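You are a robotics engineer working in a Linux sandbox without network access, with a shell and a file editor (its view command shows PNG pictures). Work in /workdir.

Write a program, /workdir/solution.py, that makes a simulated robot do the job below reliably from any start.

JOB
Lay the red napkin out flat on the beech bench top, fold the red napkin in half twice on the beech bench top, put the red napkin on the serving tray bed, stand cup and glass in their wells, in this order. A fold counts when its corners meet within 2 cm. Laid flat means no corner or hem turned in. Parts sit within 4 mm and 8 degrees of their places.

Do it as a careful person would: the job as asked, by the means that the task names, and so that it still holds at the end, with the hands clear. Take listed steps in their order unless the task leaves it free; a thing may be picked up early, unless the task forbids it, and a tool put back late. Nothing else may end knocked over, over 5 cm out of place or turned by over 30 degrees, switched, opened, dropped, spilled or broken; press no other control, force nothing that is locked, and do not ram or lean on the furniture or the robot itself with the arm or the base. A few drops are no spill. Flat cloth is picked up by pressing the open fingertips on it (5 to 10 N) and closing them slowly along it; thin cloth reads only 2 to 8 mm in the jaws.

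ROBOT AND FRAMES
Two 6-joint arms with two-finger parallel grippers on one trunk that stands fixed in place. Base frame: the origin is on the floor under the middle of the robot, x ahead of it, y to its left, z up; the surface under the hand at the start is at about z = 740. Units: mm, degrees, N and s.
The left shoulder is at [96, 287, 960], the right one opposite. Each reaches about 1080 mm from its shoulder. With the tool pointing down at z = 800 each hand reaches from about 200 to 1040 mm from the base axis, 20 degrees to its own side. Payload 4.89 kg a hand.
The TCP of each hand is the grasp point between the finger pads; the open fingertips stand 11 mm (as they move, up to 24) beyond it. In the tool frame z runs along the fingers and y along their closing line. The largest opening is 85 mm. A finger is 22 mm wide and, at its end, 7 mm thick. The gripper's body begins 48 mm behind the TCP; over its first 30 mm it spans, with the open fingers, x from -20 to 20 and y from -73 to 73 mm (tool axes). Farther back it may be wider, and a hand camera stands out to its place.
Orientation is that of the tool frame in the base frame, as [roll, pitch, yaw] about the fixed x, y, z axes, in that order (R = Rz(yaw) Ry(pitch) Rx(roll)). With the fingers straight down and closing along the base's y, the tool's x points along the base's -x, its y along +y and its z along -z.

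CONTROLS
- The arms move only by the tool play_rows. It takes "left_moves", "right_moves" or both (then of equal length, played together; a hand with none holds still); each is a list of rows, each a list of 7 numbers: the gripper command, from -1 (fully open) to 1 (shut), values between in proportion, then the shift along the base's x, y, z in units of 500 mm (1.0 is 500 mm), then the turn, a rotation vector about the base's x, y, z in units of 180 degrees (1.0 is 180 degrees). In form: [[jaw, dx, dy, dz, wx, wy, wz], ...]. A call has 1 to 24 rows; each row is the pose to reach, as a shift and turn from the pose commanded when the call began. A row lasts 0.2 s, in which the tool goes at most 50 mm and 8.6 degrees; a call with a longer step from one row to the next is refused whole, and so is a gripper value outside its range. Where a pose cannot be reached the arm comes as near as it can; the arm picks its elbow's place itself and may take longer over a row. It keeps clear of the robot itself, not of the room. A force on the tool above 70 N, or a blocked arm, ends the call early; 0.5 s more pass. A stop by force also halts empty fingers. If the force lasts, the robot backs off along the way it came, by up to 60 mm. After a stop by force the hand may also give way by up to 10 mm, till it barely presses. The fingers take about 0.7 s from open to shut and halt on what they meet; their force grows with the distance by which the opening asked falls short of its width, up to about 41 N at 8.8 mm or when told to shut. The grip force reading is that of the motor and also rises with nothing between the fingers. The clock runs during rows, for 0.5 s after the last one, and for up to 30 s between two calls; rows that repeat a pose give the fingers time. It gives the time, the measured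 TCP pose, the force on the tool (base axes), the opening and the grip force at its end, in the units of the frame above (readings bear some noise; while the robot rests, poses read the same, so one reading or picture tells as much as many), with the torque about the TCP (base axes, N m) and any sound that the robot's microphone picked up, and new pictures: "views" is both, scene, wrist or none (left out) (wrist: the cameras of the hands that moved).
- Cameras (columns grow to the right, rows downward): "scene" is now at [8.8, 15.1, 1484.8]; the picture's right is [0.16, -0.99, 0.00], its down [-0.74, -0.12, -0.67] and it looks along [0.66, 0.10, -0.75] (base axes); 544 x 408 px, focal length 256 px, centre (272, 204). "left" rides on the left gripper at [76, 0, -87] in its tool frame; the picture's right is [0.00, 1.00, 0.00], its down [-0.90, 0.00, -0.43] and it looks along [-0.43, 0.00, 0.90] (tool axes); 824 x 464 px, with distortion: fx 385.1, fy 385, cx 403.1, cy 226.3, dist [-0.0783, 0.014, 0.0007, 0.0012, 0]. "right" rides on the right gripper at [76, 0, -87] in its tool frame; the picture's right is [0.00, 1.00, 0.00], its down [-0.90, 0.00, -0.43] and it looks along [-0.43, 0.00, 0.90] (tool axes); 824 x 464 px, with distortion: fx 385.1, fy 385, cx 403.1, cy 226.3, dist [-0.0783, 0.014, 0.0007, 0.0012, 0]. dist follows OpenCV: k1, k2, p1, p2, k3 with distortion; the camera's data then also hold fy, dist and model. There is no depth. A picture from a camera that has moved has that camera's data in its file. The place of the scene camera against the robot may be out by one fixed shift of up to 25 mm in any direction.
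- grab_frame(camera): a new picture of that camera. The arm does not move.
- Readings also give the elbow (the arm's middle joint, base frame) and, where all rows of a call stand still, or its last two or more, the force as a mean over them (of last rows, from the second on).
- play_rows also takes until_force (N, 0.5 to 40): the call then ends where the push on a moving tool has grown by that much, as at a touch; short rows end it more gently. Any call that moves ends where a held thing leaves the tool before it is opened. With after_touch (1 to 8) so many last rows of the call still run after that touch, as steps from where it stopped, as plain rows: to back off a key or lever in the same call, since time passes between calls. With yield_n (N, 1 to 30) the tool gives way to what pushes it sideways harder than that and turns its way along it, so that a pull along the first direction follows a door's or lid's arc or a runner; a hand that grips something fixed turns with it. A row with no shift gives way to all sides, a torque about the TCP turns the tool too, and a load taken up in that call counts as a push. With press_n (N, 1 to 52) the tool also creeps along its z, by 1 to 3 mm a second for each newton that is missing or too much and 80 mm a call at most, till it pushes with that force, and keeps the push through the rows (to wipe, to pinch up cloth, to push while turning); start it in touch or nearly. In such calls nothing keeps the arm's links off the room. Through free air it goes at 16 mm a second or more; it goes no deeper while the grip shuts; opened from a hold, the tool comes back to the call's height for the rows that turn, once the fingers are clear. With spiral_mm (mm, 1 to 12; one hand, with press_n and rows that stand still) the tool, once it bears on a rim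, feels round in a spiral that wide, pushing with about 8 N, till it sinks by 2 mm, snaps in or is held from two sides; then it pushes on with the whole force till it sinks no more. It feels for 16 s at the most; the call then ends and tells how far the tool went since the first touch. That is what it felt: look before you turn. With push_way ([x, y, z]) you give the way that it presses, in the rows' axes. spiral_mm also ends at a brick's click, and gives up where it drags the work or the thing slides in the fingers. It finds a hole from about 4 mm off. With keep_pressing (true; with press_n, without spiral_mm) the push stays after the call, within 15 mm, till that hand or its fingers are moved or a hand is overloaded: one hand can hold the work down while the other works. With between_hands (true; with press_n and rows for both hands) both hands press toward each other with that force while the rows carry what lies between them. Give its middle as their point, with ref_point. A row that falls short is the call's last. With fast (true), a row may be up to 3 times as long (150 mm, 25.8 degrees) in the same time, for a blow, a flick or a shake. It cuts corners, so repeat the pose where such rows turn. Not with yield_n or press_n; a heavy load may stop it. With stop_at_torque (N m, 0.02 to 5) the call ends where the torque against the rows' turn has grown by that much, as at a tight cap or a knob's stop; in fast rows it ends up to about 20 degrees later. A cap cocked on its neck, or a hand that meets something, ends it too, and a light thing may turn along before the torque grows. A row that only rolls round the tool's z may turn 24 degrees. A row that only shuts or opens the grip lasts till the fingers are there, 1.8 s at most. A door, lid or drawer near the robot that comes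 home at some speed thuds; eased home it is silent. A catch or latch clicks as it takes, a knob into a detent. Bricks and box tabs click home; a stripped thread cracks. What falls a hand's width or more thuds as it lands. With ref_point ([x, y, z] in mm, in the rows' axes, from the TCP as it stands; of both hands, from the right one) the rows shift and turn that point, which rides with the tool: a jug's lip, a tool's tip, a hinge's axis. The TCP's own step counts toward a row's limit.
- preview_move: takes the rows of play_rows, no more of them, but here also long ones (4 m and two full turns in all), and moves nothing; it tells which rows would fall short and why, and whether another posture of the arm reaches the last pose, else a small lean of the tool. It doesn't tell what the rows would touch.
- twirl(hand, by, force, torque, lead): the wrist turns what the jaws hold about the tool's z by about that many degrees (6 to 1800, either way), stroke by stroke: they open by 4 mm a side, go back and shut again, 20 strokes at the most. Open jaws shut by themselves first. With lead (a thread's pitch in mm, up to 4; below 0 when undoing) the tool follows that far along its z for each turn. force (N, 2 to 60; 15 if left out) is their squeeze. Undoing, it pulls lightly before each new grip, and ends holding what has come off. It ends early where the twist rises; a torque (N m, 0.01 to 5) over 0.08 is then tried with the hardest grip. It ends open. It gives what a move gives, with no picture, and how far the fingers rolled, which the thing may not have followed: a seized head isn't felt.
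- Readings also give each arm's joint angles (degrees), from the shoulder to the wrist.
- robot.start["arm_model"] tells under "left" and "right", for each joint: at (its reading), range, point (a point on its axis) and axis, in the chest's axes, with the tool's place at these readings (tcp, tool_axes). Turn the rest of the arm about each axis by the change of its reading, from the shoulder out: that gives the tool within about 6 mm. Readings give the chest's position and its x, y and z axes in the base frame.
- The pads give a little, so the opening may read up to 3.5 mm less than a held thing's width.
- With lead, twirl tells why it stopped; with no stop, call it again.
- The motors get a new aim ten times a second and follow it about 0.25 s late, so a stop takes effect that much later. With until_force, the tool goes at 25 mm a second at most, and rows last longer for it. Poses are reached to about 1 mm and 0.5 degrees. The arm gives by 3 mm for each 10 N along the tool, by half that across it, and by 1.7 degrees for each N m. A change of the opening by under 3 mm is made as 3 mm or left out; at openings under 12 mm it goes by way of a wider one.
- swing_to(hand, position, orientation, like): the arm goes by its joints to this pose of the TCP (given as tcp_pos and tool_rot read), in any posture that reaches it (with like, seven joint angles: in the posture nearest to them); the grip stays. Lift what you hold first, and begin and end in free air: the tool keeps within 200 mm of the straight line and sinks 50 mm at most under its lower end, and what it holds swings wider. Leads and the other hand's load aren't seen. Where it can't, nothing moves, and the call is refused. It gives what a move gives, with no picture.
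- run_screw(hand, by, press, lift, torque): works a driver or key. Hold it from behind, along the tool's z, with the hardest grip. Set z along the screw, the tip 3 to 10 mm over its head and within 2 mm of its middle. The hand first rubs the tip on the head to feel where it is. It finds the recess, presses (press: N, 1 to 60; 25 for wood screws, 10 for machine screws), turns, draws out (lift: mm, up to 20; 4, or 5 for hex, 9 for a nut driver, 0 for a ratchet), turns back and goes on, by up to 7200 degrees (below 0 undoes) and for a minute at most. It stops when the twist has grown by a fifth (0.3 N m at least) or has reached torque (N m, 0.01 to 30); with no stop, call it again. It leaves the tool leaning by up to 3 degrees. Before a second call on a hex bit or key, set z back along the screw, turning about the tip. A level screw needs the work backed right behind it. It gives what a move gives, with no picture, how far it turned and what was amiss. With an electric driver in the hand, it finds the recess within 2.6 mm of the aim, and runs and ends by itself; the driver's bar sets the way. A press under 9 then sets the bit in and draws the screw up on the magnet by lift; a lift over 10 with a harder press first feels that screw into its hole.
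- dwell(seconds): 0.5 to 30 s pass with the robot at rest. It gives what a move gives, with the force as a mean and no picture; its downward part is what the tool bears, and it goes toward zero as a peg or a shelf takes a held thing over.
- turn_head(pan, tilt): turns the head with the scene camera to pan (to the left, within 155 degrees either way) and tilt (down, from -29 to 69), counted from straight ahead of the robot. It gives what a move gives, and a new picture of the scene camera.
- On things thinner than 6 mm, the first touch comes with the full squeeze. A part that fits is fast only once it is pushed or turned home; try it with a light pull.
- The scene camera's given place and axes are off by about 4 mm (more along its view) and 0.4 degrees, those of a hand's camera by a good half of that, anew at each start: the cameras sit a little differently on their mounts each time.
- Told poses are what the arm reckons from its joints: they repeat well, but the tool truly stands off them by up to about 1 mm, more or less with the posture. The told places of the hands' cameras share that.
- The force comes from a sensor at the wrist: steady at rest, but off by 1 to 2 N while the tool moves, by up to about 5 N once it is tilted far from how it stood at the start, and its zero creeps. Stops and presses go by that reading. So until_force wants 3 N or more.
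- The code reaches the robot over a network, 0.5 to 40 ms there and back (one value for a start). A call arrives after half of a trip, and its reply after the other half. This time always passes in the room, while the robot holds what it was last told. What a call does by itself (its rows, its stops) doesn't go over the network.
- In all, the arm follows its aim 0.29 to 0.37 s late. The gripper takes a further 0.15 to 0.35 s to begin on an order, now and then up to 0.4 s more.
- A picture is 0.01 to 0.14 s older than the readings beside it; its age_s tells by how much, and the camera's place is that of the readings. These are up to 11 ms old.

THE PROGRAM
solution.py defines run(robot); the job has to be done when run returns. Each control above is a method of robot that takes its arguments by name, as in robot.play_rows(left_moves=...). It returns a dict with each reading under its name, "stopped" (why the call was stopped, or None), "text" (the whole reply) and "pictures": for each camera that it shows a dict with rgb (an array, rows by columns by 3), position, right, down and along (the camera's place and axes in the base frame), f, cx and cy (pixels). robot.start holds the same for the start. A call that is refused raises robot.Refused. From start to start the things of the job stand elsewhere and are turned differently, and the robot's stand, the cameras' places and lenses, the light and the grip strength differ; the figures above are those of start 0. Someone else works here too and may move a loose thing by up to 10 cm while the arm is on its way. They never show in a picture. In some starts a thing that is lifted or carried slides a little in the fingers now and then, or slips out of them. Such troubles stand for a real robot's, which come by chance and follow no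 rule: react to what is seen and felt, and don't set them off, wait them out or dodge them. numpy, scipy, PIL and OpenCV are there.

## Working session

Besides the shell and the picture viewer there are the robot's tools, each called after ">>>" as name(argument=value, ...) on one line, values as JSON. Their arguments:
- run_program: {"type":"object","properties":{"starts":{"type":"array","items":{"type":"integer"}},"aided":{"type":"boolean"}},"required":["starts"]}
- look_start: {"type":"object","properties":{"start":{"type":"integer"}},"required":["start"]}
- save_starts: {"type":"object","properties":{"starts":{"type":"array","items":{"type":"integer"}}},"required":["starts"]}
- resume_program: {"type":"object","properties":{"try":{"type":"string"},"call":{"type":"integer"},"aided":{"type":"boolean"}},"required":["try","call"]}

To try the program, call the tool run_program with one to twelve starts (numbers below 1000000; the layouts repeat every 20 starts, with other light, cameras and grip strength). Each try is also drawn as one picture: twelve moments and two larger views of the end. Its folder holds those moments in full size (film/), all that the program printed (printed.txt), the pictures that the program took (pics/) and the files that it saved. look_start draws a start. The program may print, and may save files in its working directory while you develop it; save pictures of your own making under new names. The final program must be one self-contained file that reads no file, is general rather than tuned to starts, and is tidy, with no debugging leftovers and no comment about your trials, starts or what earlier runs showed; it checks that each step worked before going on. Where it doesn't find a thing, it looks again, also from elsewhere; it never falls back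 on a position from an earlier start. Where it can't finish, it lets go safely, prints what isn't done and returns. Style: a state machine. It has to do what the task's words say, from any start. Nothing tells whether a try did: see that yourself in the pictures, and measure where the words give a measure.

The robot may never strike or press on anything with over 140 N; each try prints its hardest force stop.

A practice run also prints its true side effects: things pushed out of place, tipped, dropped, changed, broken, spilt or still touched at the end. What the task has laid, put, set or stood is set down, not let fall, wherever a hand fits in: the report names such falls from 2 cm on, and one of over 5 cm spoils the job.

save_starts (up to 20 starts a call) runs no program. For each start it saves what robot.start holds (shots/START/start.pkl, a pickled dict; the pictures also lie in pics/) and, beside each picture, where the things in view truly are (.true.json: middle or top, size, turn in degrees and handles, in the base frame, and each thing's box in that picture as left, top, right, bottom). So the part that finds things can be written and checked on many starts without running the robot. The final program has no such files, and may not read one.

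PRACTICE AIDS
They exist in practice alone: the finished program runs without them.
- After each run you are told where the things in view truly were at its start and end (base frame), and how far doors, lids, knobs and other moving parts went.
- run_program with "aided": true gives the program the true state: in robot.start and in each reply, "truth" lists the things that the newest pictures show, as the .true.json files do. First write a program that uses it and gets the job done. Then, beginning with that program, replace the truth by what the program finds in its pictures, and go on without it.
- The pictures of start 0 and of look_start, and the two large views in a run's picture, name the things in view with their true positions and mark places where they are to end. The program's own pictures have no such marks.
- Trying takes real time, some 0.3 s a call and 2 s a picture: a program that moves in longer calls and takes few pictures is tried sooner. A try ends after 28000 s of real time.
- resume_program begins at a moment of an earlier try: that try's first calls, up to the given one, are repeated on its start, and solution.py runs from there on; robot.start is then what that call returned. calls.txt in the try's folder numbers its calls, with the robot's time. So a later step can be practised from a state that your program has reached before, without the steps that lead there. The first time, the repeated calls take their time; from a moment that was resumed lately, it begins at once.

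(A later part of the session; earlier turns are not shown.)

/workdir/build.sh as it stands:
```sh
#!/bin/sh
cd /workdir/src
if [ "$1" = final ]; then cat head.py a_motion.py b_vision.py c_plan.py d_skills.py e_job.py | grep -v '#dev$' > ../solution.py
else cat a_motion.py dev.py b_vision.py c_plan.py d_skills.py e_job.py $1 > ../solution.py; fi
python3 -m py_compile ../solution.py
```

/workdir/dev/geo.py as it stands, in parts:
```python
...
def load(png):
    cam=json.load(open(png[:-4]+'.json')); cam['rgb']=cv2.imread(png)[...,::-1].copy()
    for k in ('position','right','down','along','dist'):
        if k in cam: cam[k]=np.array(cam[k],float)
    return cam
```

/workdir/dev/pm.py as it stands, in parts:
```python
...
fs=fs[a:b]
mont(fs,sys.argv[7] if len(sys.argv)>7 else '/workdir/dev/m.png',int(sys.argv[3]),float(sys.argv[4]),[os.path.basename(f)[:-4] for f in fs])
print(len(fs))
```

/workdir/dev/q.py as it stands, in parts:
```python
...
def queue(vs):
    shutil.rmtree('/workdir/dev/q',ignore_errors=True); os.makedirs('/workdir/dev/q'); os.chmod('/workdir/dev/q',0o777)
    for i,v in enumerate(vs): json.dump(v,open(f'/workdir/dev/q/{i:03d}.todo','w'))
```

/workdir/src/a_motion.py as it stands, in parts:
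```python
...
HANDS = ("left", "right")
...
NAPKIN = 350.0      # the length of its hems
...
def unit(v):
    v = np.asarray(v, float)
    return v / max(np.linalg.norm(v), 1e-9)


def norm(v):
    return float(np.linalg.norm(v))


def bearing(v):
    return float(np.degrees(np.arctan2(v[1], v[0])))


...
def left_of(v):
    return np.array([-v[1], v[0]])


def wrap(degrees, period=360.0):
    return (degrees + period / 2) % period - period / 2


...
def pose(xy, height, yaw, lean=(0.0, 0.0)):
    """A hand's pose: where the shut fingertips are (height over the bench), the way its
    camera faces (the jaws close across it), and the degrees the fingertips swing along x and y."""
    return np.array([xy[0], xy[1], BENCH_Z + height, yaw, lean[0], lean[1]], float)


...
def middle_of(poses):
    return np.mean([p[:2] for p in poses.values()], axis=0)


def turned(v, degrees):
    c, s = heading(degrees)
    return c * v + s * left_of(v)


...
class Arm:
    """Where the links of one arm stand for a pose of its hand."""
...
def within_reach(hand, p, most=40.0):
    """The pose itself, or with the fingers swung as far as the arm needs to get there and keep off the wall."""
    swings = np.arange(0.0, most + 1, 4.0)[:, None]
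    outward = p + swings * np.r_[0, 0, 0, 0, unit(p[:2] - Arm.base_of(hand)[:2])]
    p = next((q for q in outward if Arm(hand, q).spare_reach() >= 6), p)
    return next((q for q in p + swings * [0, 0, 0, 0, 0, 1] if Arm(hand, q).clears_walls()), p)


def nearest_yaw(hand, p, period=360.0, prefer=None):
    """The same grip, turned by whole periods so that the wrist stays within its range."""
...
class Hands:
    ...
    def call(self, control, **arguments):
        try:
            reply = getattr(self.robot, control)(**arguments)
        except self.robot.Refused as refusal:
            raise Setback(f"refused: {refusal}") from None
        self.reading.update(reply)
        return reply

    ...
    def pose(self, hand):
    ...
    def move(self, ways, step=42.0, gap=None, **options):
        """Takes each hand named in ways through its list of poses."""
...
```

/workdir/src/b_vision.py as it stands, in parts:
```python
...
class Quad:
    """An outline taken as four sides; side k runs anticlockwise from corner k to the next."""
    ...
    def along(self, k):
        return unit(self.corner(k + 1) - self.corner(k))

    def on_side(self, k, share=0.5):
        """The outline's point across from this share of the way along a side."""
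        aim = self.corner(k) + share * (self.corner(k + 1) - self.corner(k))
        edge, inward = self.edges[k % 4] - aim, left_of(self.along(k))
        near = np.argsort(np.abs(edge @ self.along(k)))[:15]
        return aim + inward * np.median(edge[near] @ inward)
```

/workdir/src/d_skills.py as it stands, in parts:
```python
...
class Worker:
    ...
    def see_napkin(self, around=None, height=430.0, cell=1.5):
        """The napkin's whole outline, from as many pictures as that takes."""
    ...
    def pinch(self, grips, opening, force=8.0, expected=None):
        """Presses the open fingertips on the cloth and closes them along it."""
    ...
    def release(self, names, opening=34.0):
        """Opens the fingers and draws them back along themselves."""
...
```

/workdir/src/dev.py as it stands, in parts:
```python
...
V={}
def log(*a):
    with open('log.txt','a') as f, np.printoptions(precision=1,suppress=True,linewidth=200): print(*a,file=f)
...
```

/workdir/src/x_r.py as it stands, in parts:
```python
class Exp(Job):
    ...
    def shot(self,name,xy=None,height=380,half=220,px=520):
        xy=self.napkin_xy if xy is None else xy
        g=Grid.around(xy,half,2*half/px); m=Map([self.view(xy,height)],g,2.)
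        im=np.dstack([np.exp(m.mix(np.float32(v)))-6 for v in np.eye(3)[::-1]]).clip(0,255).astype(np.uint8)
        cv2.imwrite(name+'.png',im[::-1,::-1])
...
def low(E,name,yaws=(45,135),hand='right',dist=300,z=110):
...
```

```bash
cd /workdir; cat src/e_job.py
```

```text
# ------------------------------------------------------------------ the state machine

class Job(Worker):
    """Each state is a method that does one step and returns the next state."""
    MOST_SETBACKS, MOST_STEPS = 14, 90

    def __init__(self, robot):
        super().__init__(robot)
        self.calibrated = set()
        self.folds = self.relays = self.picks = self.pulls = 0
        self.napkin_served = False
        self.cloth = self.quad = self.holder = self.spine = self.closed_corner = None
        self.holds_corner = self.swept = False

    def run(self):
        state, setbacks = self.survey, 0
        for _ in range(self.MOST_STEPS):
            log('==', state.__name__, self.hands.reading['time_s'])  #dev
            if state.__name__ == V.get('stop') or self.hands.reading['time_s'] > V.get('limit', 2000) or setbacks > V.get('setbacks', 99): break  #dev
            try:
                state = state()
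            except Setback as setback:
                print(f"{state.__name__}: {setback}")
                log('SETBACK', setback)  #dev
                setbacks += 1
                state = self.recover if setbacks <= self.MOST_SETBACKS else None
            if state is None:
                break
        self.finish()

    def finish(self):
        try:
            self.let_go()
            self.hands.travel(Hands.REST)
        except Setback as setback:
            print(f"finish: {setback}")
        undone = [what for what, done in (
            ("fold the napkin twice", self.folds == 2), ("put the napkin on the tray", self.napkin_served),
            ("stand the cup in its well", self.cup.served), ("stand the glass in its well", self.glass.served))
            if not done]
        print("Not done: " + "; ".join(undone) if undone else "Done.")

    def recover(self):
        if "napkin" in self.hands.holding.values() and self.folds < 2:
            self.folds = 0
        self.let_go()
        return self.survey

    def survey(self):
        """Looks over the whole bench with both hands and finds everything on it."""
        hands, pictures = self.hands, []
        for x, back in ((510, 25), (630, 0)):
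            hands.travel({h: looking_down((x, y), 480, 0, back) for h, y in zip(HANDS, (450, -170))})
            pictures += [hands.picture(h) for h in HANDS]
        bench = self.layout.bench if self.layout else Bench(pictures)
        Arm.walls = bench.high
        self.layout = Layout(bench, Tray.find(pictures, bench), (self.cup, self.glass))
        self.cloth = Cloth(pictures, bench, bench.grid(3.0))
        self.napkin_xy = self.cloth.centre
        grid = bench.grid(1.5)
        points = grid.points()
        allowed = ((bench.depth(points) > 15) * (self.cloth.grid.sample(np.float32(self.cloth.mask), points) < 0.5)
                   * np.where(self.layout.tray.distance(points) < 0, 0.7, 1.0))
        for vessel in (self.cup, self.glass):
            if vessel.xy is None:
                vessel.xy = vessel.search(pictures, grid, allowed)
                if vessel.xy is None:
                    raise Setback(f"the {vessel.name} was not found")
                vessel.floor = 0.0 if self.layout.tray.distance(vessel.xy) > 0 else 10.0
            allowed *= np.linalg.norm(points - vessel.xy, axis=-1) > 45
        log('layout', bench.low, bench.high, self.layout.tray.centre, self.layout.tray.yaw, self.cup.xy, self.glass.xy, self.napkin_xy, self.layout.workplace())  #dev
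        return self.prepare

    def prepare(self):
        """Calibrates each hand's camera once, and then goes on with whatever is still to do."""
        glass = self.glass
        if "left" not in self.calibrated:
            try:
                self.locate_tray()
            except Setback:
                self.layout.tray = Tray(self.layout.tray.centre, self.layout.tray.yaw + 180)
                self.locate_tray()
            self.calibrate("left", self.layout.tray.at(glass.well), Tray.HEIGHT, glass.trace_well)
            self.calibrated.add("left")
        if "right" not in self.calibrated:
            near, glass.xy = glass.xy, None
            glass.xy = self.calibrate("right", near, glass.height, glass.trace)
            self.calibrated.add("right")
        if self.napkin_served:
            return self.serve_vessel
        return self.clear_workplace

    def clear_workplace(self):
        """Stands the cup and the glass aside, where the left hand can fetch them later."""
        in_the_way = [v for v in self.layout.vessels if norm(v.xy - self.layout.workplace()) < 400]
        if not in_the_way:
            return (self.inspect, self.check_first_fold, self.check_second_fold)[self.folds]
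        for vessel in sorted(in_the_way, key=lambda v: norm(v.xy - Arm.base_of("left")[:2])):
            self.locate(vessel)
            for hand in HANDS:
                way = self.parking_way(hand, vessel, self.cloth)
                if way is not None:
                    self.move_vessel(hand, vessel, way, 0.0)
                    return self.clear_workplace
        raise Setback("no way to stand the cup and the glass aside")

    # --- laying the napkin flat

    def inspect(self):
        """Decides from the napkin's outline how to get it flat."""
        self.folds = 0
        self.cloth = self.see_napkin()
        quad = self.quad = Quad(self.cloth)
        share = quad.area / NAPKIN ** 2
        log('quad share', round(share, 3), 'sides', quad.sides, 'diag', quad.diagonals, 'blunt', quad.bluntness, 'dents', quad.dents, 'corners', quad.corners.round().tolist())  #dev
        truth(self.hands, 'inspected', fresh=False)  #dev
        spread = (share > 0.93 and quad.sides.min() > NAPKIN - 20 and quad.dents.max() < 18
                  and self.layout.room(quad.corners).min() > 0)
        if spread and quad.bluntness.max() > 5 and not self.swept:
            return self.smooth_corners
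        if spread and quad.bluntness.max() < 7:
            self.relays = 0
            if self.pulls < 3 and (np.ptp(quad.diagonals) > 6 or quad.diagonals.min() < 1.4 * NAPKIN):
                return self.square_up
            return self.first_fold
        self.swept = False
        self.pulls = 0
        if share > 0.55 and self.relays < 4:
            return self.relay
        self.relays = 0
        return self.pick_tip

    def pick_tip(self):
        self.picks += 1
        tips = self.cloth.tips()[:4]
        start = (self.picks - 1) % len(tips)
        self.holder, self.holds_corner = "right" if self.cloth.centre[1] < 150 else "left", False
        self.pick_tip_of(self.holder, self.cloth, tips[start:] + tips[:start])
        return self.hang_from_one

    def hang_from_one(self):
        """Cloth that hangs from one point ends in a corner; a corner is held if that is a diagonal away."""
        picker = other(self.holder)
        cloth = self.see_tail(self.lay_held(FROM_ONE_POINT, picker), FROM_ONE_POINT)
        held = self.hands.pose(self.holder)[:2]
        tip = cloth.outline[np.argmax(np.linalg.norm(cloth.outline - held, axis=1))]
        log('tail', tip, round(norm(tip - held)))  #dev
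        if norm(tip - held) > (1.08 if self.holds_corner else 1.15) * NAPKIN:
            across = left_of(unit(held - tip))
            sides = sorted(cloth.beside(tip, 110), key=lambda xy: -abs((xy - tip) @ across))
            self.pick(picker, [(xy - 15 * cloth.outward(xy), cloth.outward(xy)) for xy in sides], 46)
            return self.hang_from_slant
        if norm(tip - held) < 0.85 * NAPKIN:
            self.release([self.holder])
        self.pick_tip_of(picker, cloth, [tip])
        if self.hands.holding[self.holder]:
            self.release([self.holder])
        self.holder, self.holds_corner = picker, True
        return self.hang_from_one

    def hang_from_slant(self):
        """Held at a corner and beside the opposite one, the cloth trails a corner that adjoins the held one."""
        picker = other(self.holder)
        plan = self.lay_held(FROM_A_SLANT, picker)
        self.release([picker])
        cloth = self.see_tail(plan, FROM_A_SLANT)
        tip = cloth.outline[np.argmin(cloth.outline @ plan.forward)]
        log('tail', tip, round(norm(tip - self.hands.pose(self.holder)[:2])))  #dev
        self.pick_tip_of(picker, cloth, [tip])
        return self.hang_from_corners

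    def hang_from_corners(self):
        self.lay_held(FROM_TWO_CORNERS, taut=NAPKIN - 30)
        self.release(HANDS, 46)
        return self.inspect

    def relay(self):
        """Takes the best hem by its ends, rather the one that trailed last, and lays the napkin down afresh, the same side up."""
        quad, inset, side = self.quad, 12.0, 16.0
        flaws = (quad.bluntness + np.roll(quad.bluntness, -1) + quad.dents / 2
                 + np.abs(quad.sides - NAPKIN) / 3)
        flaws -= [20 * left_of(quad.along(k)) @ self.laid_toward for k in range(4)]
        for k in np.argsort(flaws):
            along, inward = quad.along(k), left_of(quad.along(k))
            ends = [corner + way * (side + 1.4 * blunt) * along for corner, blunt, way in zip(
                (quad.corner(k), quad.corner(k + 1)), np.roll(np.maximum(quad.bluntness - 4, 0), -k), (1, -1))]
            shares = [(end - quad.corner(k)) @ along / quad.sides[k] for end in ends]
            points = [quad.on_side(k, share) + inset * inward for share in shares]
            grips, plan = self.plan_pair(FROM_A_HEM, [points], [0, 180], bearing(-inward))
            if plan:
                log('relay side', k, flaws, plan.centre, bearing(plan.forward))  #dev
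                self.pinch(grips, 40, expected=self.cloth)
                self.relays += 1
                self.lay(plan, taut=norm(points[0] - points[1]) + NAPKIN + 2 - quad.sides[k])
                self.release(HANDS, 40)
                return self.inspect
        return self.pick_tip

    def smooth_corners(self):
        self.swept = True
        for corner in self.quad.corners[self.quad.bluntness > 5]:
            self.sweep(corner, unit(corner - self.quad.centre))
        return self.inspect

    def square_up(self):
        """Presses on the ends of the shorter diagonal and draws them apart."""
        self.pulls += 1
        hands, k = self.hands, int(np.argmin(self.quad.diagonals))
        a, b = self.quad.corner(k), self.quad.corner(k + 2)
        pull = np.clip(1.425 * NAPKIN - self.quad.diagonals[k], 5, 25)
        for grips in pairs_of_grips(a - 28 * unit(a - b), b + 28 * unit(a - b)):
            hover = {h: at_height(p, HOVER) for h, p in grips.items()}
            if hands.route(hover) is not None:
                hands.travel(hover, gap=0.0)
                self.confirm("right", self.cloth)
                hands.move({h: [at_height(p, 4)] for h, p in grips.items()}, step=25.0)
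                hands.grip(HANDS, [0] * 5, press_n=4)
                outward = unit(grips["left"][:2] - grips["right"][:2]) * pull / 2
                hands.move({h: [shifted(p, SIDE[h] * outward)] for h, p in hands.poses().items()}, step=2.0, press_n=4)
                hands.move({h: [at_height(p, HOVER)] for h, p in hands.poses().items()})
                break
        return self.inspect

    # --- folding

    def first_fold(self):
        """Lifts the napkin by the ends of a middle line, so that it hangs doubled, and lays it down."""
        quad, ends = self.quad, []
        for k in sorted((0, 1), key=lambda k: abs(quad.along(k)[0])):
            a, b = quad.on_side(k), quad.on_side(k + 2)
            ends.append((a + 14 * unit(b - a), b + 14 * unit(a - b)))

        def allows_second(centre, forward, _):
            return len(pairs_of_grips(centre + 70 * forward, centre - 47 * forward)) > 0

        grips, plan = self.plan_pair(FIRST_FOLD, ends, [90], check=allows_second)
        if plan is None:
            return self.relay
        self.pinch(grips, 44, 9.0, expected=self.cloth)
        self.lay(plan, taut=V.get('taut1'), pause=1.5)
        self.release(HANDS, 30)
        self.folds, self.spine = 1, plan.forward
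        return self.check_first_fold

    def check_first_fold(self):
        self.cloth = self.see_napkin(height=380.0, cell=1.0)
        quad = self.quad = Quad(self.cloth)
        log('fold1 sides', quad.sides, 'blunt', quad.bluntness, 'dents', quad.dents, 'corners', quad.corners.round().tolist())  #dev
        truth(self.hands, 'FOLD1', fresh=False)  #dev
        return self.second_fold

    def second_fold(self):
        """Does the same across the doubled napkin, with a wide pinch that takes both layers."""
        quad = self.quad
        k = int(np.argmin([left_of(quad.along(k)) @ self.spine for k in range(4)]))
        spine, hems = quad.on_side(k), quad.on_side(k + 2)
        ends = [(spine + 18 * unit(hems - spine), hems + 40 * unit(spine - hems))]
        grips, plan = self.plan_pair(SECOND_FOLD, ends, [0, 180])
        if plan is None:
            raise Setback("no room for the second fold")
        self.pinch(grips, 76, 10.0, expected=self.cloth)
        self.lay(plan, pause=1.5)
        self.release(HANDS, 30)
        turn = wrap(bearing(plan.forward) - bearing(quad.along(k)), 180)
        self.folds, self.closed_corner = 2, plan.forward + turned(self.spine, turn)
        return self.check_second_fold

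    def check_second_fold(self):
        self.cloth = self.see_napkin(height=320.0, cell=1.0)
        quad = self.quad = Quad(self.cloth)
        log('fold2 sides', quad.sides, 'blunt', quad.bluntness, 'dents', quad.dents, 'corners', quad.corners.round().tolist())  #dev
        truth(self.hands, 'FOLD2', fresh=False)  #dev
        return self.serve_napkin

    # --- serving

    def serve_napkin(self):
        """Draws the folded napkin onto the tray's bed by its closed corner."""
        hands, quad = self.hands, self.quad
        self.locate_tray()
        k = int(np.argmax(quad.corners @ self.closed_corner))
        facing = unit(quad.corner(k) - quad.centre)
        spot = quad.tips[k] - 22 * facing
        for (fingers, turns), side in itertools.product(tow_ways(self.layout, spot, quad.centre), (0, 180)):
            grip = grip_at("left", spot, bearing(facing) + side)
            if grip is None:
                continue
            way = [within_reach("left", pose(xy, 32, grip[3] + turn)) for xy, turn in zip(fingers, turns)]
            way = way[:-2] + [at_height(way[-2], 26), at_height(way[-1], 16)]
            if Hands.is_free({"left": grip, "right": Hands.REST["right"]}, {"left": way}):
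                break
        else:
            raise Setback("no way onto the tray")
        hands.travel({"left": at_height(grip, Hands.TRAVEL_HEIGHT), "right": Hands.REST["right"]})
        self.pinch({"left": grip}, 56, expected=self.cloth)
        hands.move({"left": way}, step=25.0)
        self.check_cloth_held()
        self.release(["left"], 56)
        self.napkin_xy, self.closed_corner = self.layout.tray.at(Tray.BED), heading(bearing(facing) + turns[-1])
        return self.check_served

    def check_served(self):
        self.cloth = self.see_napkin(height=320.0, cell=1.0)
        quad = self.quad = Quad(self.cloth)
        tray = self.layout.tray
        log('served off', quad.centre - tray.at(Tray.BED), 'turn', wrap(bearing(quad.along(0)) - tray.yaw, 90))  #dev
        truth(self.hands, 'SERVED', fresh=False)  #dev
        self.napkin_served = True
        return self.serve_vessel

    def serve_vessel(self):
        """Stands the cup, and then the glass, in its well."""
        vessel = next((v for v in (self.cup, self.glass) if not v.served), None)
        if vessel is None:
            return None
        if vessel.floor == 0:
            self.locate_tray()
        well = self.layout.tray.at(vessel.well)
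        self.locate(vessel, ["left"])
        way = self.carry_way("left", vessel, well, self.cloth)
        if way is None:
            raise Setback(f"no way to carry the {vessel.name}")
        self.move_vessel("left", vessel, way, Tray.FLOOR)
        self.locate(vessel, ["left"])
        log('vessel off', vessel.xy - well)  #dev
        vessel.served = norm(vessel.xy - well) < 3
        return self.serve_vessel


def run(robot):
    V.update(variant())  #dev
    Job(robot).run()
```

```bash
cd /workdir; cat src/x_r.py src/x_h.py src/x_e6.py src/x_z1.py; cat dev/q.py dev/lg.sh dev/sn.py dev/sm.py; ls runs | tail -20; ls runs/063*; 
```

```text
class Exp(Job):
    def setup(self, low, high, tray):
        b=Bench.__new__(Bench); b.low,b.high=np.array(low,float),np.array(high,float); Arm.walls=b.high
        self.layout=Layout(b,Tray(tray[:2],tray[2]),())
    def oc(self,tag,quiet=False):
        H=self.hands; H.call('grab_frame',camera='scene'); n=thing(H)
        if n is None: log('Q',tag,'unseen'); return None
        oc=np.array(n['own_corners'],float); d=lambda i,j: round(norm(oc[i]-oc[j]))
        if not quiet: log('Q',tag,'t',H.reading['time_s'],(oc-[0,0,740]).astype(int).tolist(),'sides',d(0,1),d(1,2),d(2,3),d(3,0),'diag',d(0,2),d(1,3),'top',n['top_z']-740,'open',n['lies_open'])
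        self.napkin_xy=np.array(n['centre'][:2],float); return oc[:,:2]
    def shot(self,name,xy=None,height=380,half=220,px=520):
        xy=self.napkin_xy if xy is None else xy
        g=Grid.around(xy,half,2*half/px); m=Map([self.view(xy,height)],g,2.)
        im=np.dstack([np.exp(m.mix(np.float32(v)))-6 for v in np.eye(3)[::-1]]).clip(0,255).astype(np.uint8)
        cv2.imwrite(name+'.png',im[::-1,::-1])
    def pull(self,a,b,force,hold,press=10,most=40,stride=5):
        hands=self.hands
        for grips in pairs_of_grips(a,b):
            hover={h:at_height(p,HOVER) for h,p in grips.items()}
            if hands.route(hover) is None: continue
            hands.travel(hover,gap=0.0)
            hands.move({h:[at_height(p,4)] for h,p in grips.items()},step=25.0)
            hands.grip(HANDS,[0]*5,press_n=press)
            w=unit(grips['left'][:2]-grips['right'][:2]); out=[]
            for k in range(most//stride):
                hands.move({h:[shifted(p,SIDE[h]*w*stride/2)] for h,p in hands.poses().items()},step=2.5,press_n=press)
                f=(hands.force('right')[:2]-hands.force('left')[:2])@w/2; out.append(float(round(f,1)))
                if f>force: break
            log('pulled',out,round(norm(hands.pose('left')[:2]-hands.pose('right')[:2])-norm(a-b))); self.oc('held')
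            if hold: hands.call('dwell',seconds=hold)
            hands.move({h:[at_height(p,HOVER)] for h,p in hands.poses().items()})
            return self.oc('free')
        log('no grips')
def run(robot):
    V.update(variant()); E=Exp(robot); E.setup(*V.get('layout',[(435,-295),(1225,895),(673,481,253)]))
    try: experiment(E,E.hands)
    except Setback as e: log('SETBACK',e,'END')
    pass
def stretch(E,a,b,amount,press=4):
    H=E.hands
    for grips in pairs_of_grips(a,b):
        hover={h:at_height(p,HOVER) for h,p in grips.items()}
        if H.route(hover) is None: continue
        H.travel(hover,gap=0.0); H.move({h:[at_height(p,4)] for h,p in grips.items()},step=25.0)
        H.grip(HANDS,[0]*5,press_n=press); w=unit(grips['left'][:2]-grips['right'][:2])
        H.move({h:[shifted(p,SIDE[h]*w*amount/2)] for h,p in H.poses().items()},step=2.0,press_n=press)
        log('stretch',round(amount),'F',((H.force('right')[:2]-H.force('left')[:2])@w/2).round(1)); E.oc('held')
        H.move({h:[at_height(p,HOVER)] for h,p in H.poses().items()}); return
def low(E,name,yaws=(45,135),hand='right',dist=300,z=110):
    H=E.hands; ims=[]
    for yaw in yaws:
        p=nearest_yaw(hand,looking_down(E.napkin_xy-dist*heading(yaw),z,yaw,-35))
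        try: H.travel({hand:p})
        except Setback: continue
        ims.append(np.uint8(H.picture(hand).rgb[:340,:,::-1])[::-1,::-1])
    if ims: cv2.imwrite(name+'.png',np.vstack(ims))

_poss=Arm.is_possible
def _p(self):
    return self.spare_reach()>=0 and abs(self.roll)<=171 and self.clears_walls()
Arm.is_possible=_p
def jaw_pose(xy,z,yaw,tilt,g):
    a=np.radians(tilt); drop=57-np.sqrt(57**2-max(g/2-5,0)**2)
    d=g/2*np.array([np.cos(a),np.sin(a)])+drop*np.array([np.sin(a),-np.cos(a)])
    return pose(np.asarray(xy)+[d[0],0],z+d[1],yaw,(tilt,0))
def crop(H,name,hands=HANDS):
    ims=[np.uint8(H.picture(h).rgb[20:400,200:610,::-1]) for h in hands]; cv2.imwrite(name+'.png',np.vstack(ims))
def drag(E,H,spots,goals,press=4):
    g={h:nearest_yaw(h,pose(spots[h],0,90*SIDE[h])) for h in HANDS}
    H.travel({h:at_height(p,40) for h,p in g.items()},gap=0.0)
    H.move({h:[at_height(p,6)] for h,p in g.items()},step=20); H.grip(HANDS,[0]*5,press_n=press)
    H.move({h:[shifted(H.pose(h),goals[h]-spots[h])] for h in HANDS},step=8,press_n=press)
    H.move({h:[at_height(H.pose(h),40)] for h in HANDS})
def face_grip(E,H,xe,ys,L,tag='',pics=True):
    a,g,deep=V['tilt'],V['g'],V['deep']; s,c=np.sin(np.radians(a)),np.cos(np.radians(a))
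    P=lambda h,x,z,g=g: jaw_pose((xe+x,ys[h]),z,90*SIDE[h],a,g)
    H.travel({h:P(h,-L-12,30) for h in HANDS},gap=g)
    H.move({h:[P(h,-L-12,-deep),P(h,min(-L+deep*s/c,-5),-deep)] for h in HANDS},step=12)
    if pics: crop(H,tag+'a')
    x0=min(-L+deep*s/c,-5); way=[(x0+dx,-deep+dz) for dx,dz in V['arc']]
    H.move({h:[P(h,x,z) for x,z in way] for h in HANDS},step=5)
    if pics: crop(H,tag+'b')
    x,z=way[-1]; gs=[g*k for k in (0.8,0.6,0.4,0.2,0,0,0,0)]
    H.play({h:[P(h,x,z,g)]+[P(h,x,z,q) for q in gs[:-1]] for h in HANDS},{h:gs for h in HANDS}); show(H,'face')
    if pics: crop(H,tag+'c')
def carry(E,H,goals,length,tag='',pics=True):
    S=H.poses(); ways={}
    for h in HANDS:
        def at(t,z,tilt,dx=0): return within_reach(h,pose(S[h][:2]+t*(goals[h]-S[h][:2])+[dx,0],z,S[h][3],(tilt,0)))
        ways[h]=[at(0.2,0.24*length,10),at(0.42,0.42*length,0),at(0.62,0.38*length,-15),at(0.9,0.15*length,-V['back'])]
        last=ways[h][-1]
    H.move(ways,step=25); E.oc('hover')
    if pics: crop(H,tag+'d')
    H.move({h:[within_reach(h,pose(goals[h],V['end'],S[h][3],(-V['back'],0)))] for h in HANDS},step=10); E.oc('down')
    if pics: crop(H,tag+'e')
    R=H.poses(); gs=[12,20,28,28,28]
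    H.play({h:[shifted(R[h],up=0.35*q*np.sin(np.radians(V['back']))+1) for q in gs] for h in HANDS},{h:gs for h in HANDS})
    H.move({h:[shifted(H.pose(h),(25,0),6),shifted(H.pose(h),(35,0),60)] for h in HANDS},step=10); oc=E.oc('off')
    if pics: crop(H,tag+'f')
    return oc
def experiment(E,H):
    oc=E.oc('start',True); u=unit(oc[2]-oc[3]); n=left_of(-u)
    if (oc[0]-oc[3])@n<0: n=-n
    g={}
    for h,c,w in (('left',oc[2],-u),('right',oc[3],u)):
        xy=c+w*V['side']+n*V['inset']; closing={'across':n,'along':w,'diag':unit(n-w)}[V['close']]
        g[h]=min((nearest_yaw(h,pose(xy,0,bearing(closing)+t)) for t in (90,-90)),key=lambda p:abs(p[3]-Arm(h,p).azimuth))
    E.pinch(g,V['op']); E.oc('pinched')
    way=lambda pts: {h:[within_reach(h,at_height(shifted(g[h],n*s),z)) for s,z in pts] for h in HANDS}
    H.move(way([(0,100),(150,250),(370,365)]),step=40); H.call('dwell',seconds=1); E.oc('hang')
    H.move(way([(345,328),(37,30),(2,6)]),step=25); E.oc('laid')
    E.release(HANDS,V['op']); E.oc('off'); crop(H,'c')
def run(robot):
    v=variant(); H=Hands(robot); oc=truth(H,'start')[:,:2]; op=v['op']; c=op/2+v['tail']
    A=(oc[1]+oc[2])/2; B=(oc[0]+oc[3])/2; u=unit(A-B); d=left_of(u)
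    b=B+u*c+d*v['w']; a=B+u*(c+4)+d*(172-18)
    sp={'left':pose(a,0,bearing(-d)),'right':pose(b,0,bearing(d))}
    H.move({'left':[pose(a+[0,150],150,-45)],'right':[pose(b-[0,150],150,45)]}); go(H,sp)
    pinch(H,sp,op,10); truth(H,'pinched')
    L=353-c-op/2; P=H.poses()
    def way(pts,step=25,**k): H.move({h:[within_reach(h,shifted(at_height(P[h],z),u*s)) for s,z in pts] for h in HANDS},step=step,**k)
    way([(80,120),(200,L+30),(-20,L+30)],30); H.call('dwell',seconds=1.5); truth(H,'hang'); log('gaps',[H.gap(h) for h in HANDS])
    half=(L+v['tail'])/2
    way([(10,L+10),(100,L-40),(210,L-half-15)]); o=truth(H,'lower')[:,:2]
    s2=((o[1]+o[2])/2-P['right'][:2])@u+v['tail']
    way([(s2+half-v['tail'],L-half-8),(s2+0.5*(L-half),0.68*(L-half)),(s2,v['hover'])],20); o=truth(H,'hover',True)[:,:2]; H.picture('right'); H.picture('left')
    Q=H.poses(); tgt=(o[1]+o[2])/2; e=tgt+u*v['tail']+d*v['w']-Q['right'][:2]; log('corr',e)
    H.move({h:[shifted(Q[h],e),at_height(shifted(Q[h],e),10)] for h in HANDS},step=6)
    H.grip(HANDS,[0]*5,press_n=v['press']); truth(H,'pressed'); H.picture('right'); Q=H.poses()
    ops=list(np.arange(12,op+v.get('more',0),8))+[op+v.get('more',0)]*3
    H.play({h:[shifted(Q[h],u*o_/2) for o_ in ([0]+ops)[:-1]] for h in HANDS},{h:ops for h in HANDS},press_n=v['press']); truth(H,'wiped'); H.picture('right')
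    H.move({h:[shifted(H.pose(h),up=70)] for h in HANDS},step=15); oc=truth(H,'off')[:,:2]; H.picture('right')
    H.move({'left':[pose([550,450],250,0)],'right':[pose(oc.mean(0)+u*87,230,0,(-10,0))]},gap=85); H.picture('right')
import os,json,shutil
def queue(vs):
    shutil.rmtree('/workdir/dev/q',ignore_errors=True); os.makedirs('/workdir/dev/q'); os.chmod('/workdir/dev/q',0o777)
    for i,v in enumerate(vs): json.dump(v,open(f'/workdir/dev/q/{i:03d}.todo','w'))
#!/bin/sh
# lg.sh N [pattern]: logs of the last N runs
for d in $(ls -d /workdir/runs/*_start* | tail -$1); do echo "# $(basename $d)"; grep -E "${2:-.}" $d/log.txt | sed 's/ t [0-9.]* / /' | cut -c1-200; done
# sn.py run tag start:index ... -> top-down views of what the program saw at logged moments
from vt import *
import re
def timed(d):
    ts=[float(l.split()[1]) for l in open(d+'/calls.txt') if 'grab_frame' in l]
    fs=sorted(glob.glob(d+'/pics/*.png'))[3:]
    return list(zip(ts,fs))
def colour(P,g,z=2.):
    m=Map(P,g,z)
    return np.ascontiguousarray(np.dstack([np.exp(m.mix(np.float32(v)))-6 for v in np.eye(3)[::-1]]).clip(0,255).astype(np.uint8))
def moments(d,tag):
    out=[];t0=0
    for l in open(d+'/log.txt'):
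        if l.startswith('== '): t0=float(l.split()[2])
        if l.startswith('T '+tag): out.append((t0,float(l.split()[3]),np.array(eval(l[l.index('[['):l.index(']]')+2]))))
    return out
if __name__=='__main__':
    run,tag=sys.argv[1:3]; ims=[]; half=float(os.environ.get('HALF',240)); px=int(os.environ.get('PX',380))
    for a in sys.argv[3:]:
        s,idx=a.split(':'); d=f'/workdir/runs/{run}_start{s}'; M=moments(d,tag)
        for i in (range(len(M)) if idx=='*' else map(int,idx.split(','))):
            t0,t1,oc=M[i]
            P=[loadpic(f) for t,f in timed(d) if t0<t<=t1+0.05 and 'scene' not in f]
            c=(oc[:,:2].min(0)+oc[:,:2].max(0))/2
            if tag=='FOLD1' or tag=='FOLD2' or tag=='SERVED':
                g=Grid.around(c,330,3.); m=Map(P,g,2.); r=g.morph((m.mix(RED)>0.45)&m.seen,cv2.MORPH_CLOSE,8); lab,n=ndimage.label(r); k=1+np.argmax(ndimage.sum(r,lab,range(1,n+1))); c=g.points()[lab==k].mean(0)
            g=Grid.around(c,half,2*half/px); im=colour(P,g)
            for q in oc: cv2.circle(im,tuple(((q[:2]-g.low)/g.cell)[::-1].astype(int).tolist()),3,(255,0,0),-1)
            im=np.ascontiguousarray(im[::-1,::-1][:px,:px]); cv2.putText(im,f'{s}:{i}',(3,15),0,0.55,(0,255,0),2); ims.append(im)
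    n=int(os.environ.get('COLS',4))
    while len(ims)%n: ims.append(ims[0]*0)
    cv2.imwrite('m.png',np.vstack([np.hstack(ims[i:i+n]) for i in range(0,len(ims),n)]))
import sys,glob,re
# compact summary of logs: sm.py run [starts]
run=sys.argv[1]
for d in sorted(glob.glob(f'/workdir/runs/{run}_start*'),key=lambda d:int(d.split('start')[1])):
    s=d.split('start')[1]
    if len(sys.argv)>2 and s not in sys.argv[2:]: continue
    out=[]
    for l in open(d+'/log.txt'):
        w=l.split()
        if l.startswith('== '):
            n={'pick_tip':'TIP','hang_from_slant':'SL','hang_from_corners':'CO','relay':'RE','square_up':'SQ','first_fold':'F1','second_fold':'F2','serve_napkin':'TOW','serve_vessel':'V','smooth_corners':'SW','unfold':'UNF'}.get(w[1])
            if n: out.append(n)
            t=w[2]
        elif l.startswith('tail'): out.append('t'+w[-1])
        elif l.startswith('pinched'):
            g=re.findall(r'gap ([\d.-]+)',l); out.append('('+'/'.join(x for x in g if float(x)<20)+')')
        elif l.startswith('quad share'):
            f=lambda k:[float(x) for x in re.search(k+r' \[(.*?)\]',l).group(1).split()]
            out.append(f"[{float(w[2]):.2f}"+(f" s{min(f('sides')):.0f} b{max(f('blunt')):.0f} d{max(f('dents')):.0f} x{max(f('diag'))-min(f('diag')):.0f}]" if float(w[2])>0.85 else ']'))
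        elif l.startswith('T FOLD') or l.startswith('T SERVED'): out.append('<'+w[1][-1]+' '+' '.join(l.split('pairs')[1].strip(' []\n').split()[:3 if w[1]!='FOLD1' else 2])+'>')
        elif l.startswith('SETBACK'): out.append('!'+''.join(w[-2:])[:14] if 'stopped' not in l else '!slip' if 'held thing' in l else '!FORCE')
        elif l.startswith('vessel off') or l.startswith('served off'): out.append(' '.join(w[2:]))
    print(s,'T'+t+':',*out)
054_start16
054_start19
054_start2
054_start22
054_start27
054_start29
054_start3
054_start4
054_start5
054_start7
054_start9
055_start4
056_start9
057_start4
058_start4
059_start4
060_start4
061_start4
062_start4
063_start4
c.png
calls.txt
film
film.png
log.txt
pics
printed.txt
solution.py
```

```bash
cd /workdir; grep -h "^layout" runs/05[134]_start*/log.txt runs/052_start*/log.txt 2>/dev/null | awk '!s[$2$3$4]++' | cut -c1-170 | sort | head -40; python3 - <<'E'
import json,glob
f=sorted(glob.glob('/workdir/shots/0/*.true.json')+glob.glob('/workdir/shots/0/pics/*.true.json'))[0]
d=json.load(open(f)); t=d['things'] if isinstance(d,dict) else d
for x in t:
    if 'napkin' in x['name']: print(x)
print([x['name'] for x in t])
E
```

```text
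layout [ 282. -498.] [1066.  698.] [594. 170.] 146 [ 418.5 -268.5] [ 397.5 -366. ] [ 710.9 -341.8] [ 602. -248.]
layout [ 286. -394.] [1070.  790.] [538. 294.] 118 [ 419.5 -236.5] [ 412. -316.] [ 688.2 -232.6] [ 596. -134.]
layout [ 286. -442.] [1078.  750.] [558. 234.] 170 [ 331.  -203.5] [ 446.5 -353.5] [ 701.  -302.9] [ 596. -142.]
layout [ 334. -394.] [1126.  794.] [590. 514.] 202 [ 464.5 -175. ] [ 481.  -284.5] [ 726.2 -235.3] [604.  -4.]
layout [ 334. -398.] [1126.  794.] [622. 314.] 332 [ 484. -230.] [ 482.5 -314. ] [ 735.8 -237.9] [604. -98.]
layout [ 334. -402.] [1126.  790.] [618. 366.] 234 [ 406. -144.] [ 451.  -292.5] [ 722.1 -252. ] [604. -62.]
layout [ 334. -446.] [1122.  750.] [570. 242.] 342 [ 380.5 -231.5] [ 502. -377.] [ 661.8 -293.9] [ 594. -146.]
layout [ 334. -494.] [1130.  698.] [598. 266.] 154 [ 394. -266.] [ 535.  -429.5] [ 744.  -327.9] [ 604. -144.]
layout [ 338. -294.] [1126.  894.] [554. 582.] 290 [480.5 -34.5] [ 498.5 -166.5] [ 720.1 -148.7] [598.  -4.]
layout [ 338. -298.] [1126.  894.] [554. 586.] 290 [477.5 -35.5] [ 495.5 -167.5] [ 716.7 -151.4] [598.   2.]
layout [ 342. -398.] [1130.  794.] [594. 518.] 202 [ 465. -176.] [ 484.5 -285.5] [ 729.1 -236.3] [602.   2.]
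layout [ 382. -346.] [1170.  850.] [686. 374.] 264 [482.5 -68.5] [ 535.  -266.5] [ 780.  -206.1] [602. -26.]
layout [ 382. -446.] [1174.  746.] [702. 358.] 170 [ 494.5 -240.5] [ 577. -338.] [ 769.8 -305.3] [602.  -6.]
layout [ 386. -346.] [1174.  842.] [658. 318.] 126 [ 450.5 -143.5] [ 534.5 -236.5] [ 791.5 -214.5] [ 596. -116.]
layout [ 386. -502.] [1174.  690.] [734. 274.] 224 [ 471.5 -275.5] [ 542.  -425.5] [ 803.3 -326.7] [ 596. -152.]
layout [ 434. -294.] [1226.  894.] [622. 598.] 282 [ 567.5 -129. ] [ 567.5 -235.5] [ 823.3 -112.2] [634.  -4.]
layout [ 434. -298.] [1226.  890.] [622. 598.] 282 [ 572. -133.] [ 569.  -239.5] [ 826.1 -116.6] [634.   2.]
layout [ 434. -346.] [1226.  846.] [690. 382.] 216 [ 602.  -146.5] [ 557.  -263.5] [ 851.6 -188.7] [634. -36.]
layout [ 434. -350.] [1222.  842.] [766. 322.] 290 [ 558.5 -105.5] [ 629. -299.] [ 803.  -152.1] [ 634. -100.]
layout [ 438. -298.] [1226.  890.] [674. 478.] 254 [562.5 -32.5] [ 624. -196.] [ 841.1 -124.5] [638.   2.]
layout [ 482. -442.] [1274.  750.] [786. 214.] 78 [ 674.  -221.5] [ 578.  -383.5] [ 874.1 -301.1] [ 682. -192.]
layout [ 486. -298.] [1274.  894.] [758. 406.] 306 [ 555.  -101.5] [ 606. -232.] [ 883.2 -127. ] [686. -28.]
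{'name': 'red napkin', 'centre': [870.0, -134.0, 747.0], 'corners': [[765.0, -39.0, 754.0], [822.0, -251.0, 755.0], [1035.0, -146.0, 745.0], [1031.0, -73.0, 744.0]], 'top_z': 779.0, 'own_corners': [[835.0, -13.0, 741.0], [916.0, -180.0, 755.0], [885.0, -89.0, 754.0], [999.0, -137.0, 749.0]], 'lies_open': 0.36, 'box': [-28, 225, 66, 393]}
['red napkin', 'beech bench top', 'serving tray bed', 'serving tray', 'orange demitasse cup', 'small water glass', 'almond cookie box']
```

```bash
cd /workdir; cat > src/x_k.py <<'E'
def arrange(grips,mid,z,turn,tilt=0,extra=0):
    c=middle_of(grips)
    return {h:within_reach(h,pose(np.asarray(mid)+turned((p[:2]-c)*(1+extra/2/norm(p[:2]-c)),turn),z,p[3]+turn,(-tilt,0))) for h,p in grips.items()}
def through(H,stages,step,**k): H.move({h:[s[h] for s in stages] for h in HANDS},step=step,**k)
def edge_lay(E,g,length,y,margin,turn,op,tag,lift=None,extra=0,tilt=0,z=40):
    H=E.hands; xe=E.layout.bench.low[0]; c=middle_of(g); top=length+35
    st=[arrange(g,c+d,zz,0) for d,zz in (lift or [(0,100),(0,top)])]; c=middle_of(st[-1]); goal=np.array([xe-25,y]); n=1+int(abs(turn)/15)
    st+=[arrange(g,c+(goal-c)*k/n,top,turn*k/n,0,extra*k/n) for k in range(1,n+1)]
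    through(H,st,40); H.call('dwell',seconds=1); E.oc(tag+' hang')
    through(H,[arrange(g,goal,z+15,turn,0,extra)],30); H.call('dwell',seconds=V.get('rest',0.5)); E.oc(tag+' below')
    through(H,[arrange(g,(xe+60,y),z,turn,tilt,extra),arrange(g,(xe+length+margin-25,y),V.get('z2',25),turn,tilt,extra),arrange(g,(xe+length+margin,y),8,turn,tilt,extra)],V.get('speed',20)); E.oc(tag+' laid')
    E.release(HANDS,op); return E.oc(tag+' off')
def best_grip(h,xy,closing,turn=0):
    return min((nearest_yaw(h,pose(xy,0,bearing(closing)+t)) for t in (90,-90)),key=lambda p:abs(p[3]+turn/2-Arm(h,p).azimuth))
def look(E,h=430,cell=1.5):
    E.cloth=E.see_napkin(height=h,cell=cell); q=Quad(E.cloth); log('quad',round(q.area/NAPKIN**2,3),'sides',q.sides,'diag',q.diagonals,'blunt',q.bluntness,'dents',q.dents); return q
def facing(q,way): return int(np.argmin([left_of(q.along(k))@way for k in range(4)]))
def relay_far(E,y=0):
    q=look(E); k=facing(q,np.array([1,0])); n=left_of(q.along(k)); s=V.get('side',42)/q.sides[k]
    pts=sorted([q.on_side(k,t)+12*n for t in (s,1-s)],key=lambda p:-p[1])
    g={h:best_grip(h,p,n) for h,p in zip(HANDS,pts)}; E.pinch(g,40)
    return edge_lay(E,g,330,y,30,wrap(90-bearing(pts[0]-pts[1])),40,'RE',lift=[(0,100),(150*n,250),(300*n,365)],extra=V.get('x0',0))
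def fold1(E,y=0):
    q=look(E); k=facing(q,np.array([0,1])); a,b=q.on_side(k),q.on_side(k+2); u=unit(b-a); i=V.get('in1',14)
    g={'left':best_grip('left',a+i*u,left_of(u)),'right':best_grip('right',b-i*u,left_of(u))}; E.pinch(g,V.get('op1',44),9)
    oc=edge_lay(E,g,175,y,V.get('m1',40),wrap(90-bearing(a-b)),30,'F1',extra=V.get('x1',0),tilt=V.get('t1',20))
    pairs(oc,'F1'); return oc
def pairs(oc,tag):
    D=cdist(oc,oc); log('R',tag,np.sort(D[np.triu_indices(4,1)]).round(0),(oc-oc.mean(0)).round().astype(int).tolist() if tag=='F2' else '')
E
cat > src/x_k1.py <<'E'
def experiment(E,H):
    E.oc('start'); relay_far(E); E.shot('re'); fold1(E); E.shot('f1'); look(E,380,1.0)
E
./build.sh "x_r.py x_h.py x_k.py x_k1.py"; cd dev; python3 -c "from q import queue; queue([{}])"
```

```text
(no output)
```

>>> resume_program(try="051_start4", call=114, aided=true)

```text
start 4: the program ran to its end; ended at 319 s after 45 calls; force stops 0; side effects: none; picture: runs/064_start4/film.png
truly, at the start (base frame, mm): red napkin middle [834.0, -132.0, 747.0], its own corners [[769.0, -12.0, 741.0], [893.0, -176.0, 755.0], [840.0, -86.0, 752.0], [960.0, -114.0, 749.0]], 36% lying open; beech bench top top [830.0, 300.0, 740.0], turned 90.0 degrees; serving tray bed top [685.0, 521.0, 746.0], turned 163.0 degrees; serving tray middle [673.0, 481.0, 747.0], turned 163.0 degrees; orange demitasse cup middle [550.0, -47.0, 767.0], turned 2.0 degrees; small water glass middle [626.0, -195.0, 778.0], turned 71.0 degrees; almond cookie box middle [535.0, -370.0, 759.0], turned -3.0 degrees; shipping label middle [775.0, -425.0, 815.0], turned -90.0 degrees; sugar cube box middle [658.0, -420.0, 755.0], turned -87.0 degrees
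truly, at the end (base frame, mm): red napkin middle [573.0, -3.0, 742.0], its own corners [[496.0, -190.0, 744.0], [488.0, 161.0, 741.0], [491.0, 179.0, 741.0], [494.0, -179.0, 749.0]], 52% lying open; beech bench top top [830.0, 300.0, 740.0], turned 90.0 degrees; serving tray middle [673.0, 481.0, 747.0], turned 163.0 degrees; orange demitasse cup middle [493.0, 743.0, 767.0], turned 60.0 degrees; almond cookie box middle [535.0, -370.0, 759.0], turned -3.0 degrees; sugar cube box middle [658.0, -420.0, 755.0], turned -87.0 degrees; shipping label middle [775.0, -425.0, 815.0], turned -90.0 degrees; ground coffee pack middle [535.0, -465.0, 760.0], turned 2.0 degrees
```

```bash
cd /workdir; dev/lg.sh 1
```

```text
# 064_start4
variant {}
Q start [[793, -184, 1], [779, 149, 16], [450, 180, 1], [454, -176, 1]] sides 334 331 356 339 diag 500 460 top 16.0 open 0.99
quad 1.008 sides [359.6 342.1 357.2 349.6] diag [506.3 489.7] blunt [ 0.9  1.9  7.9 21. ] dents [-6.9  8.6 15.3  5.6]
pinched | l [786.6, 126.7, 741.2, -91.1, -0.0, -0.1] F[-0.7, -1.2, 7.3] gap 1.9 ff 22.2 | r [786.7, -145.9, 741.2, 89.6, 0.1, 0.2] F[0.7, -0.3, 6.8] gap 1.9 ff 23.9
Q RE hang [[406, -173, 370], [406, 159, 379], [420, 181, 36], [437, -166, 43]] sides 332 344 347 329 diag 487 468 top 379.0 open 0.08
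Q RE below [[407, -173, 65], [407, 158, 74], [419, 183, -269], [417, -169, -262]] sides 331 344 352 327 diag 488 469 top 74.0 open 0.06
Q RE laid [[800, -172, 18], [792, 159, 26], [467, 187, 1], [472, -170, 1]] sides 331 327 357 328 diag 490 460 top 26.0 open 0.95
Q RE off [[815, -172, 4], [797, 151, 18], [467, 187, 1], [472, -170, 1]] sides 324 332 357 343 diag 500 457 top 18.0 open 0.98
quad 0.999 sides [361.3 347.9 349.7 346.1] diag [506.9 486.4] blunt [ 2.8  2.3  6.7 15.4] dents [-3.5 10.1 12.8  3.8]
pinched | l [643.8, 171.9, 741.5, -89.5, 0.2, 0.4] F[1.1, 1.3, 8.8] gap 2.2 ff 3.8 | r [645.8, -153.8, 741.6, 90.4, 0.3, -0.2] F[-1.8, -0.7, 9.0] gap 4.1 ff 4.0
Q F1 hang [[406, -190, 52], [430, 141, 58], [416, 180, 48], [400, -178, 48]] sides 332 43 358 14 diag 370 321 top 219.0 open 0.09
Q F1 below [[409, -190, -99], [438, 140, -90], [427, 179, -101], [403, -178, -103]] sides 331 42 358 14 diag 369 320 top 69.0 open 0.1
Q F1 laid [[496, -190, 4], [487, 160, 1], [490, 179, 1], [494, -179, 9]] sides 350 19 358 12 diag 369 339 top 20.0 open 0.5
Q F1 off [[496, -190, 4], [488, 161, 1], [491, 179, 1], [494, -179, 9]] sides 351 18 358 12 diag 369 340 top 15.0 open 0.52
R F1 [ 11.  18. 340. 351. 358. 369.] 
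quad 0.522 sides [372.4 169.1 360.7 175.5] diag [402.7 407.2] blunt [ 5.5  3.  10.2  2.1] dents [-0.9  4.8  6.3  4.2]
```

```bash
cd /workdir; cat > dev/cat.py <<'E'
# cat.py N name1 name2...: tile the named pictures of the last N runs
import sys,glob,cv2,numpy as np,os
ds=sorted(glob.glob('/workdir/runs/*_start*'))[-int(sys.argv[1]):]; px=int(os.environ.get('PX',440)); ims=[]
for d in ds:
    for n in sys.argv[2:]:
        im=cv2.imread(f'{d}/{n}.png')
        if im is None: im=np.zeros((px,px,3),np.uint8)
        im=cv2.resize(im,(px*im.shape[1]//im.shape[0],px),interpolation=cv2.INTER_AREA); cv2.putText(im,os.path.basename(d).replace('_start',':')+' '+n,(3,14),0,0.5,(0,255,0),1); ims.append(im)
n=int(os.environ.get('COLS',min(4,len(ims))))
while len(ims)%n: ims.append(ims[0]*0)
cv2.imwrite('/workdir/dev/m.png',np.vstack([np.hstack(ims[i:i+n]) for i in range(0,len(ims),n)]))
E
PX=520 python3 dev/cat.py 1 re f1
```

```text
(no output)
```

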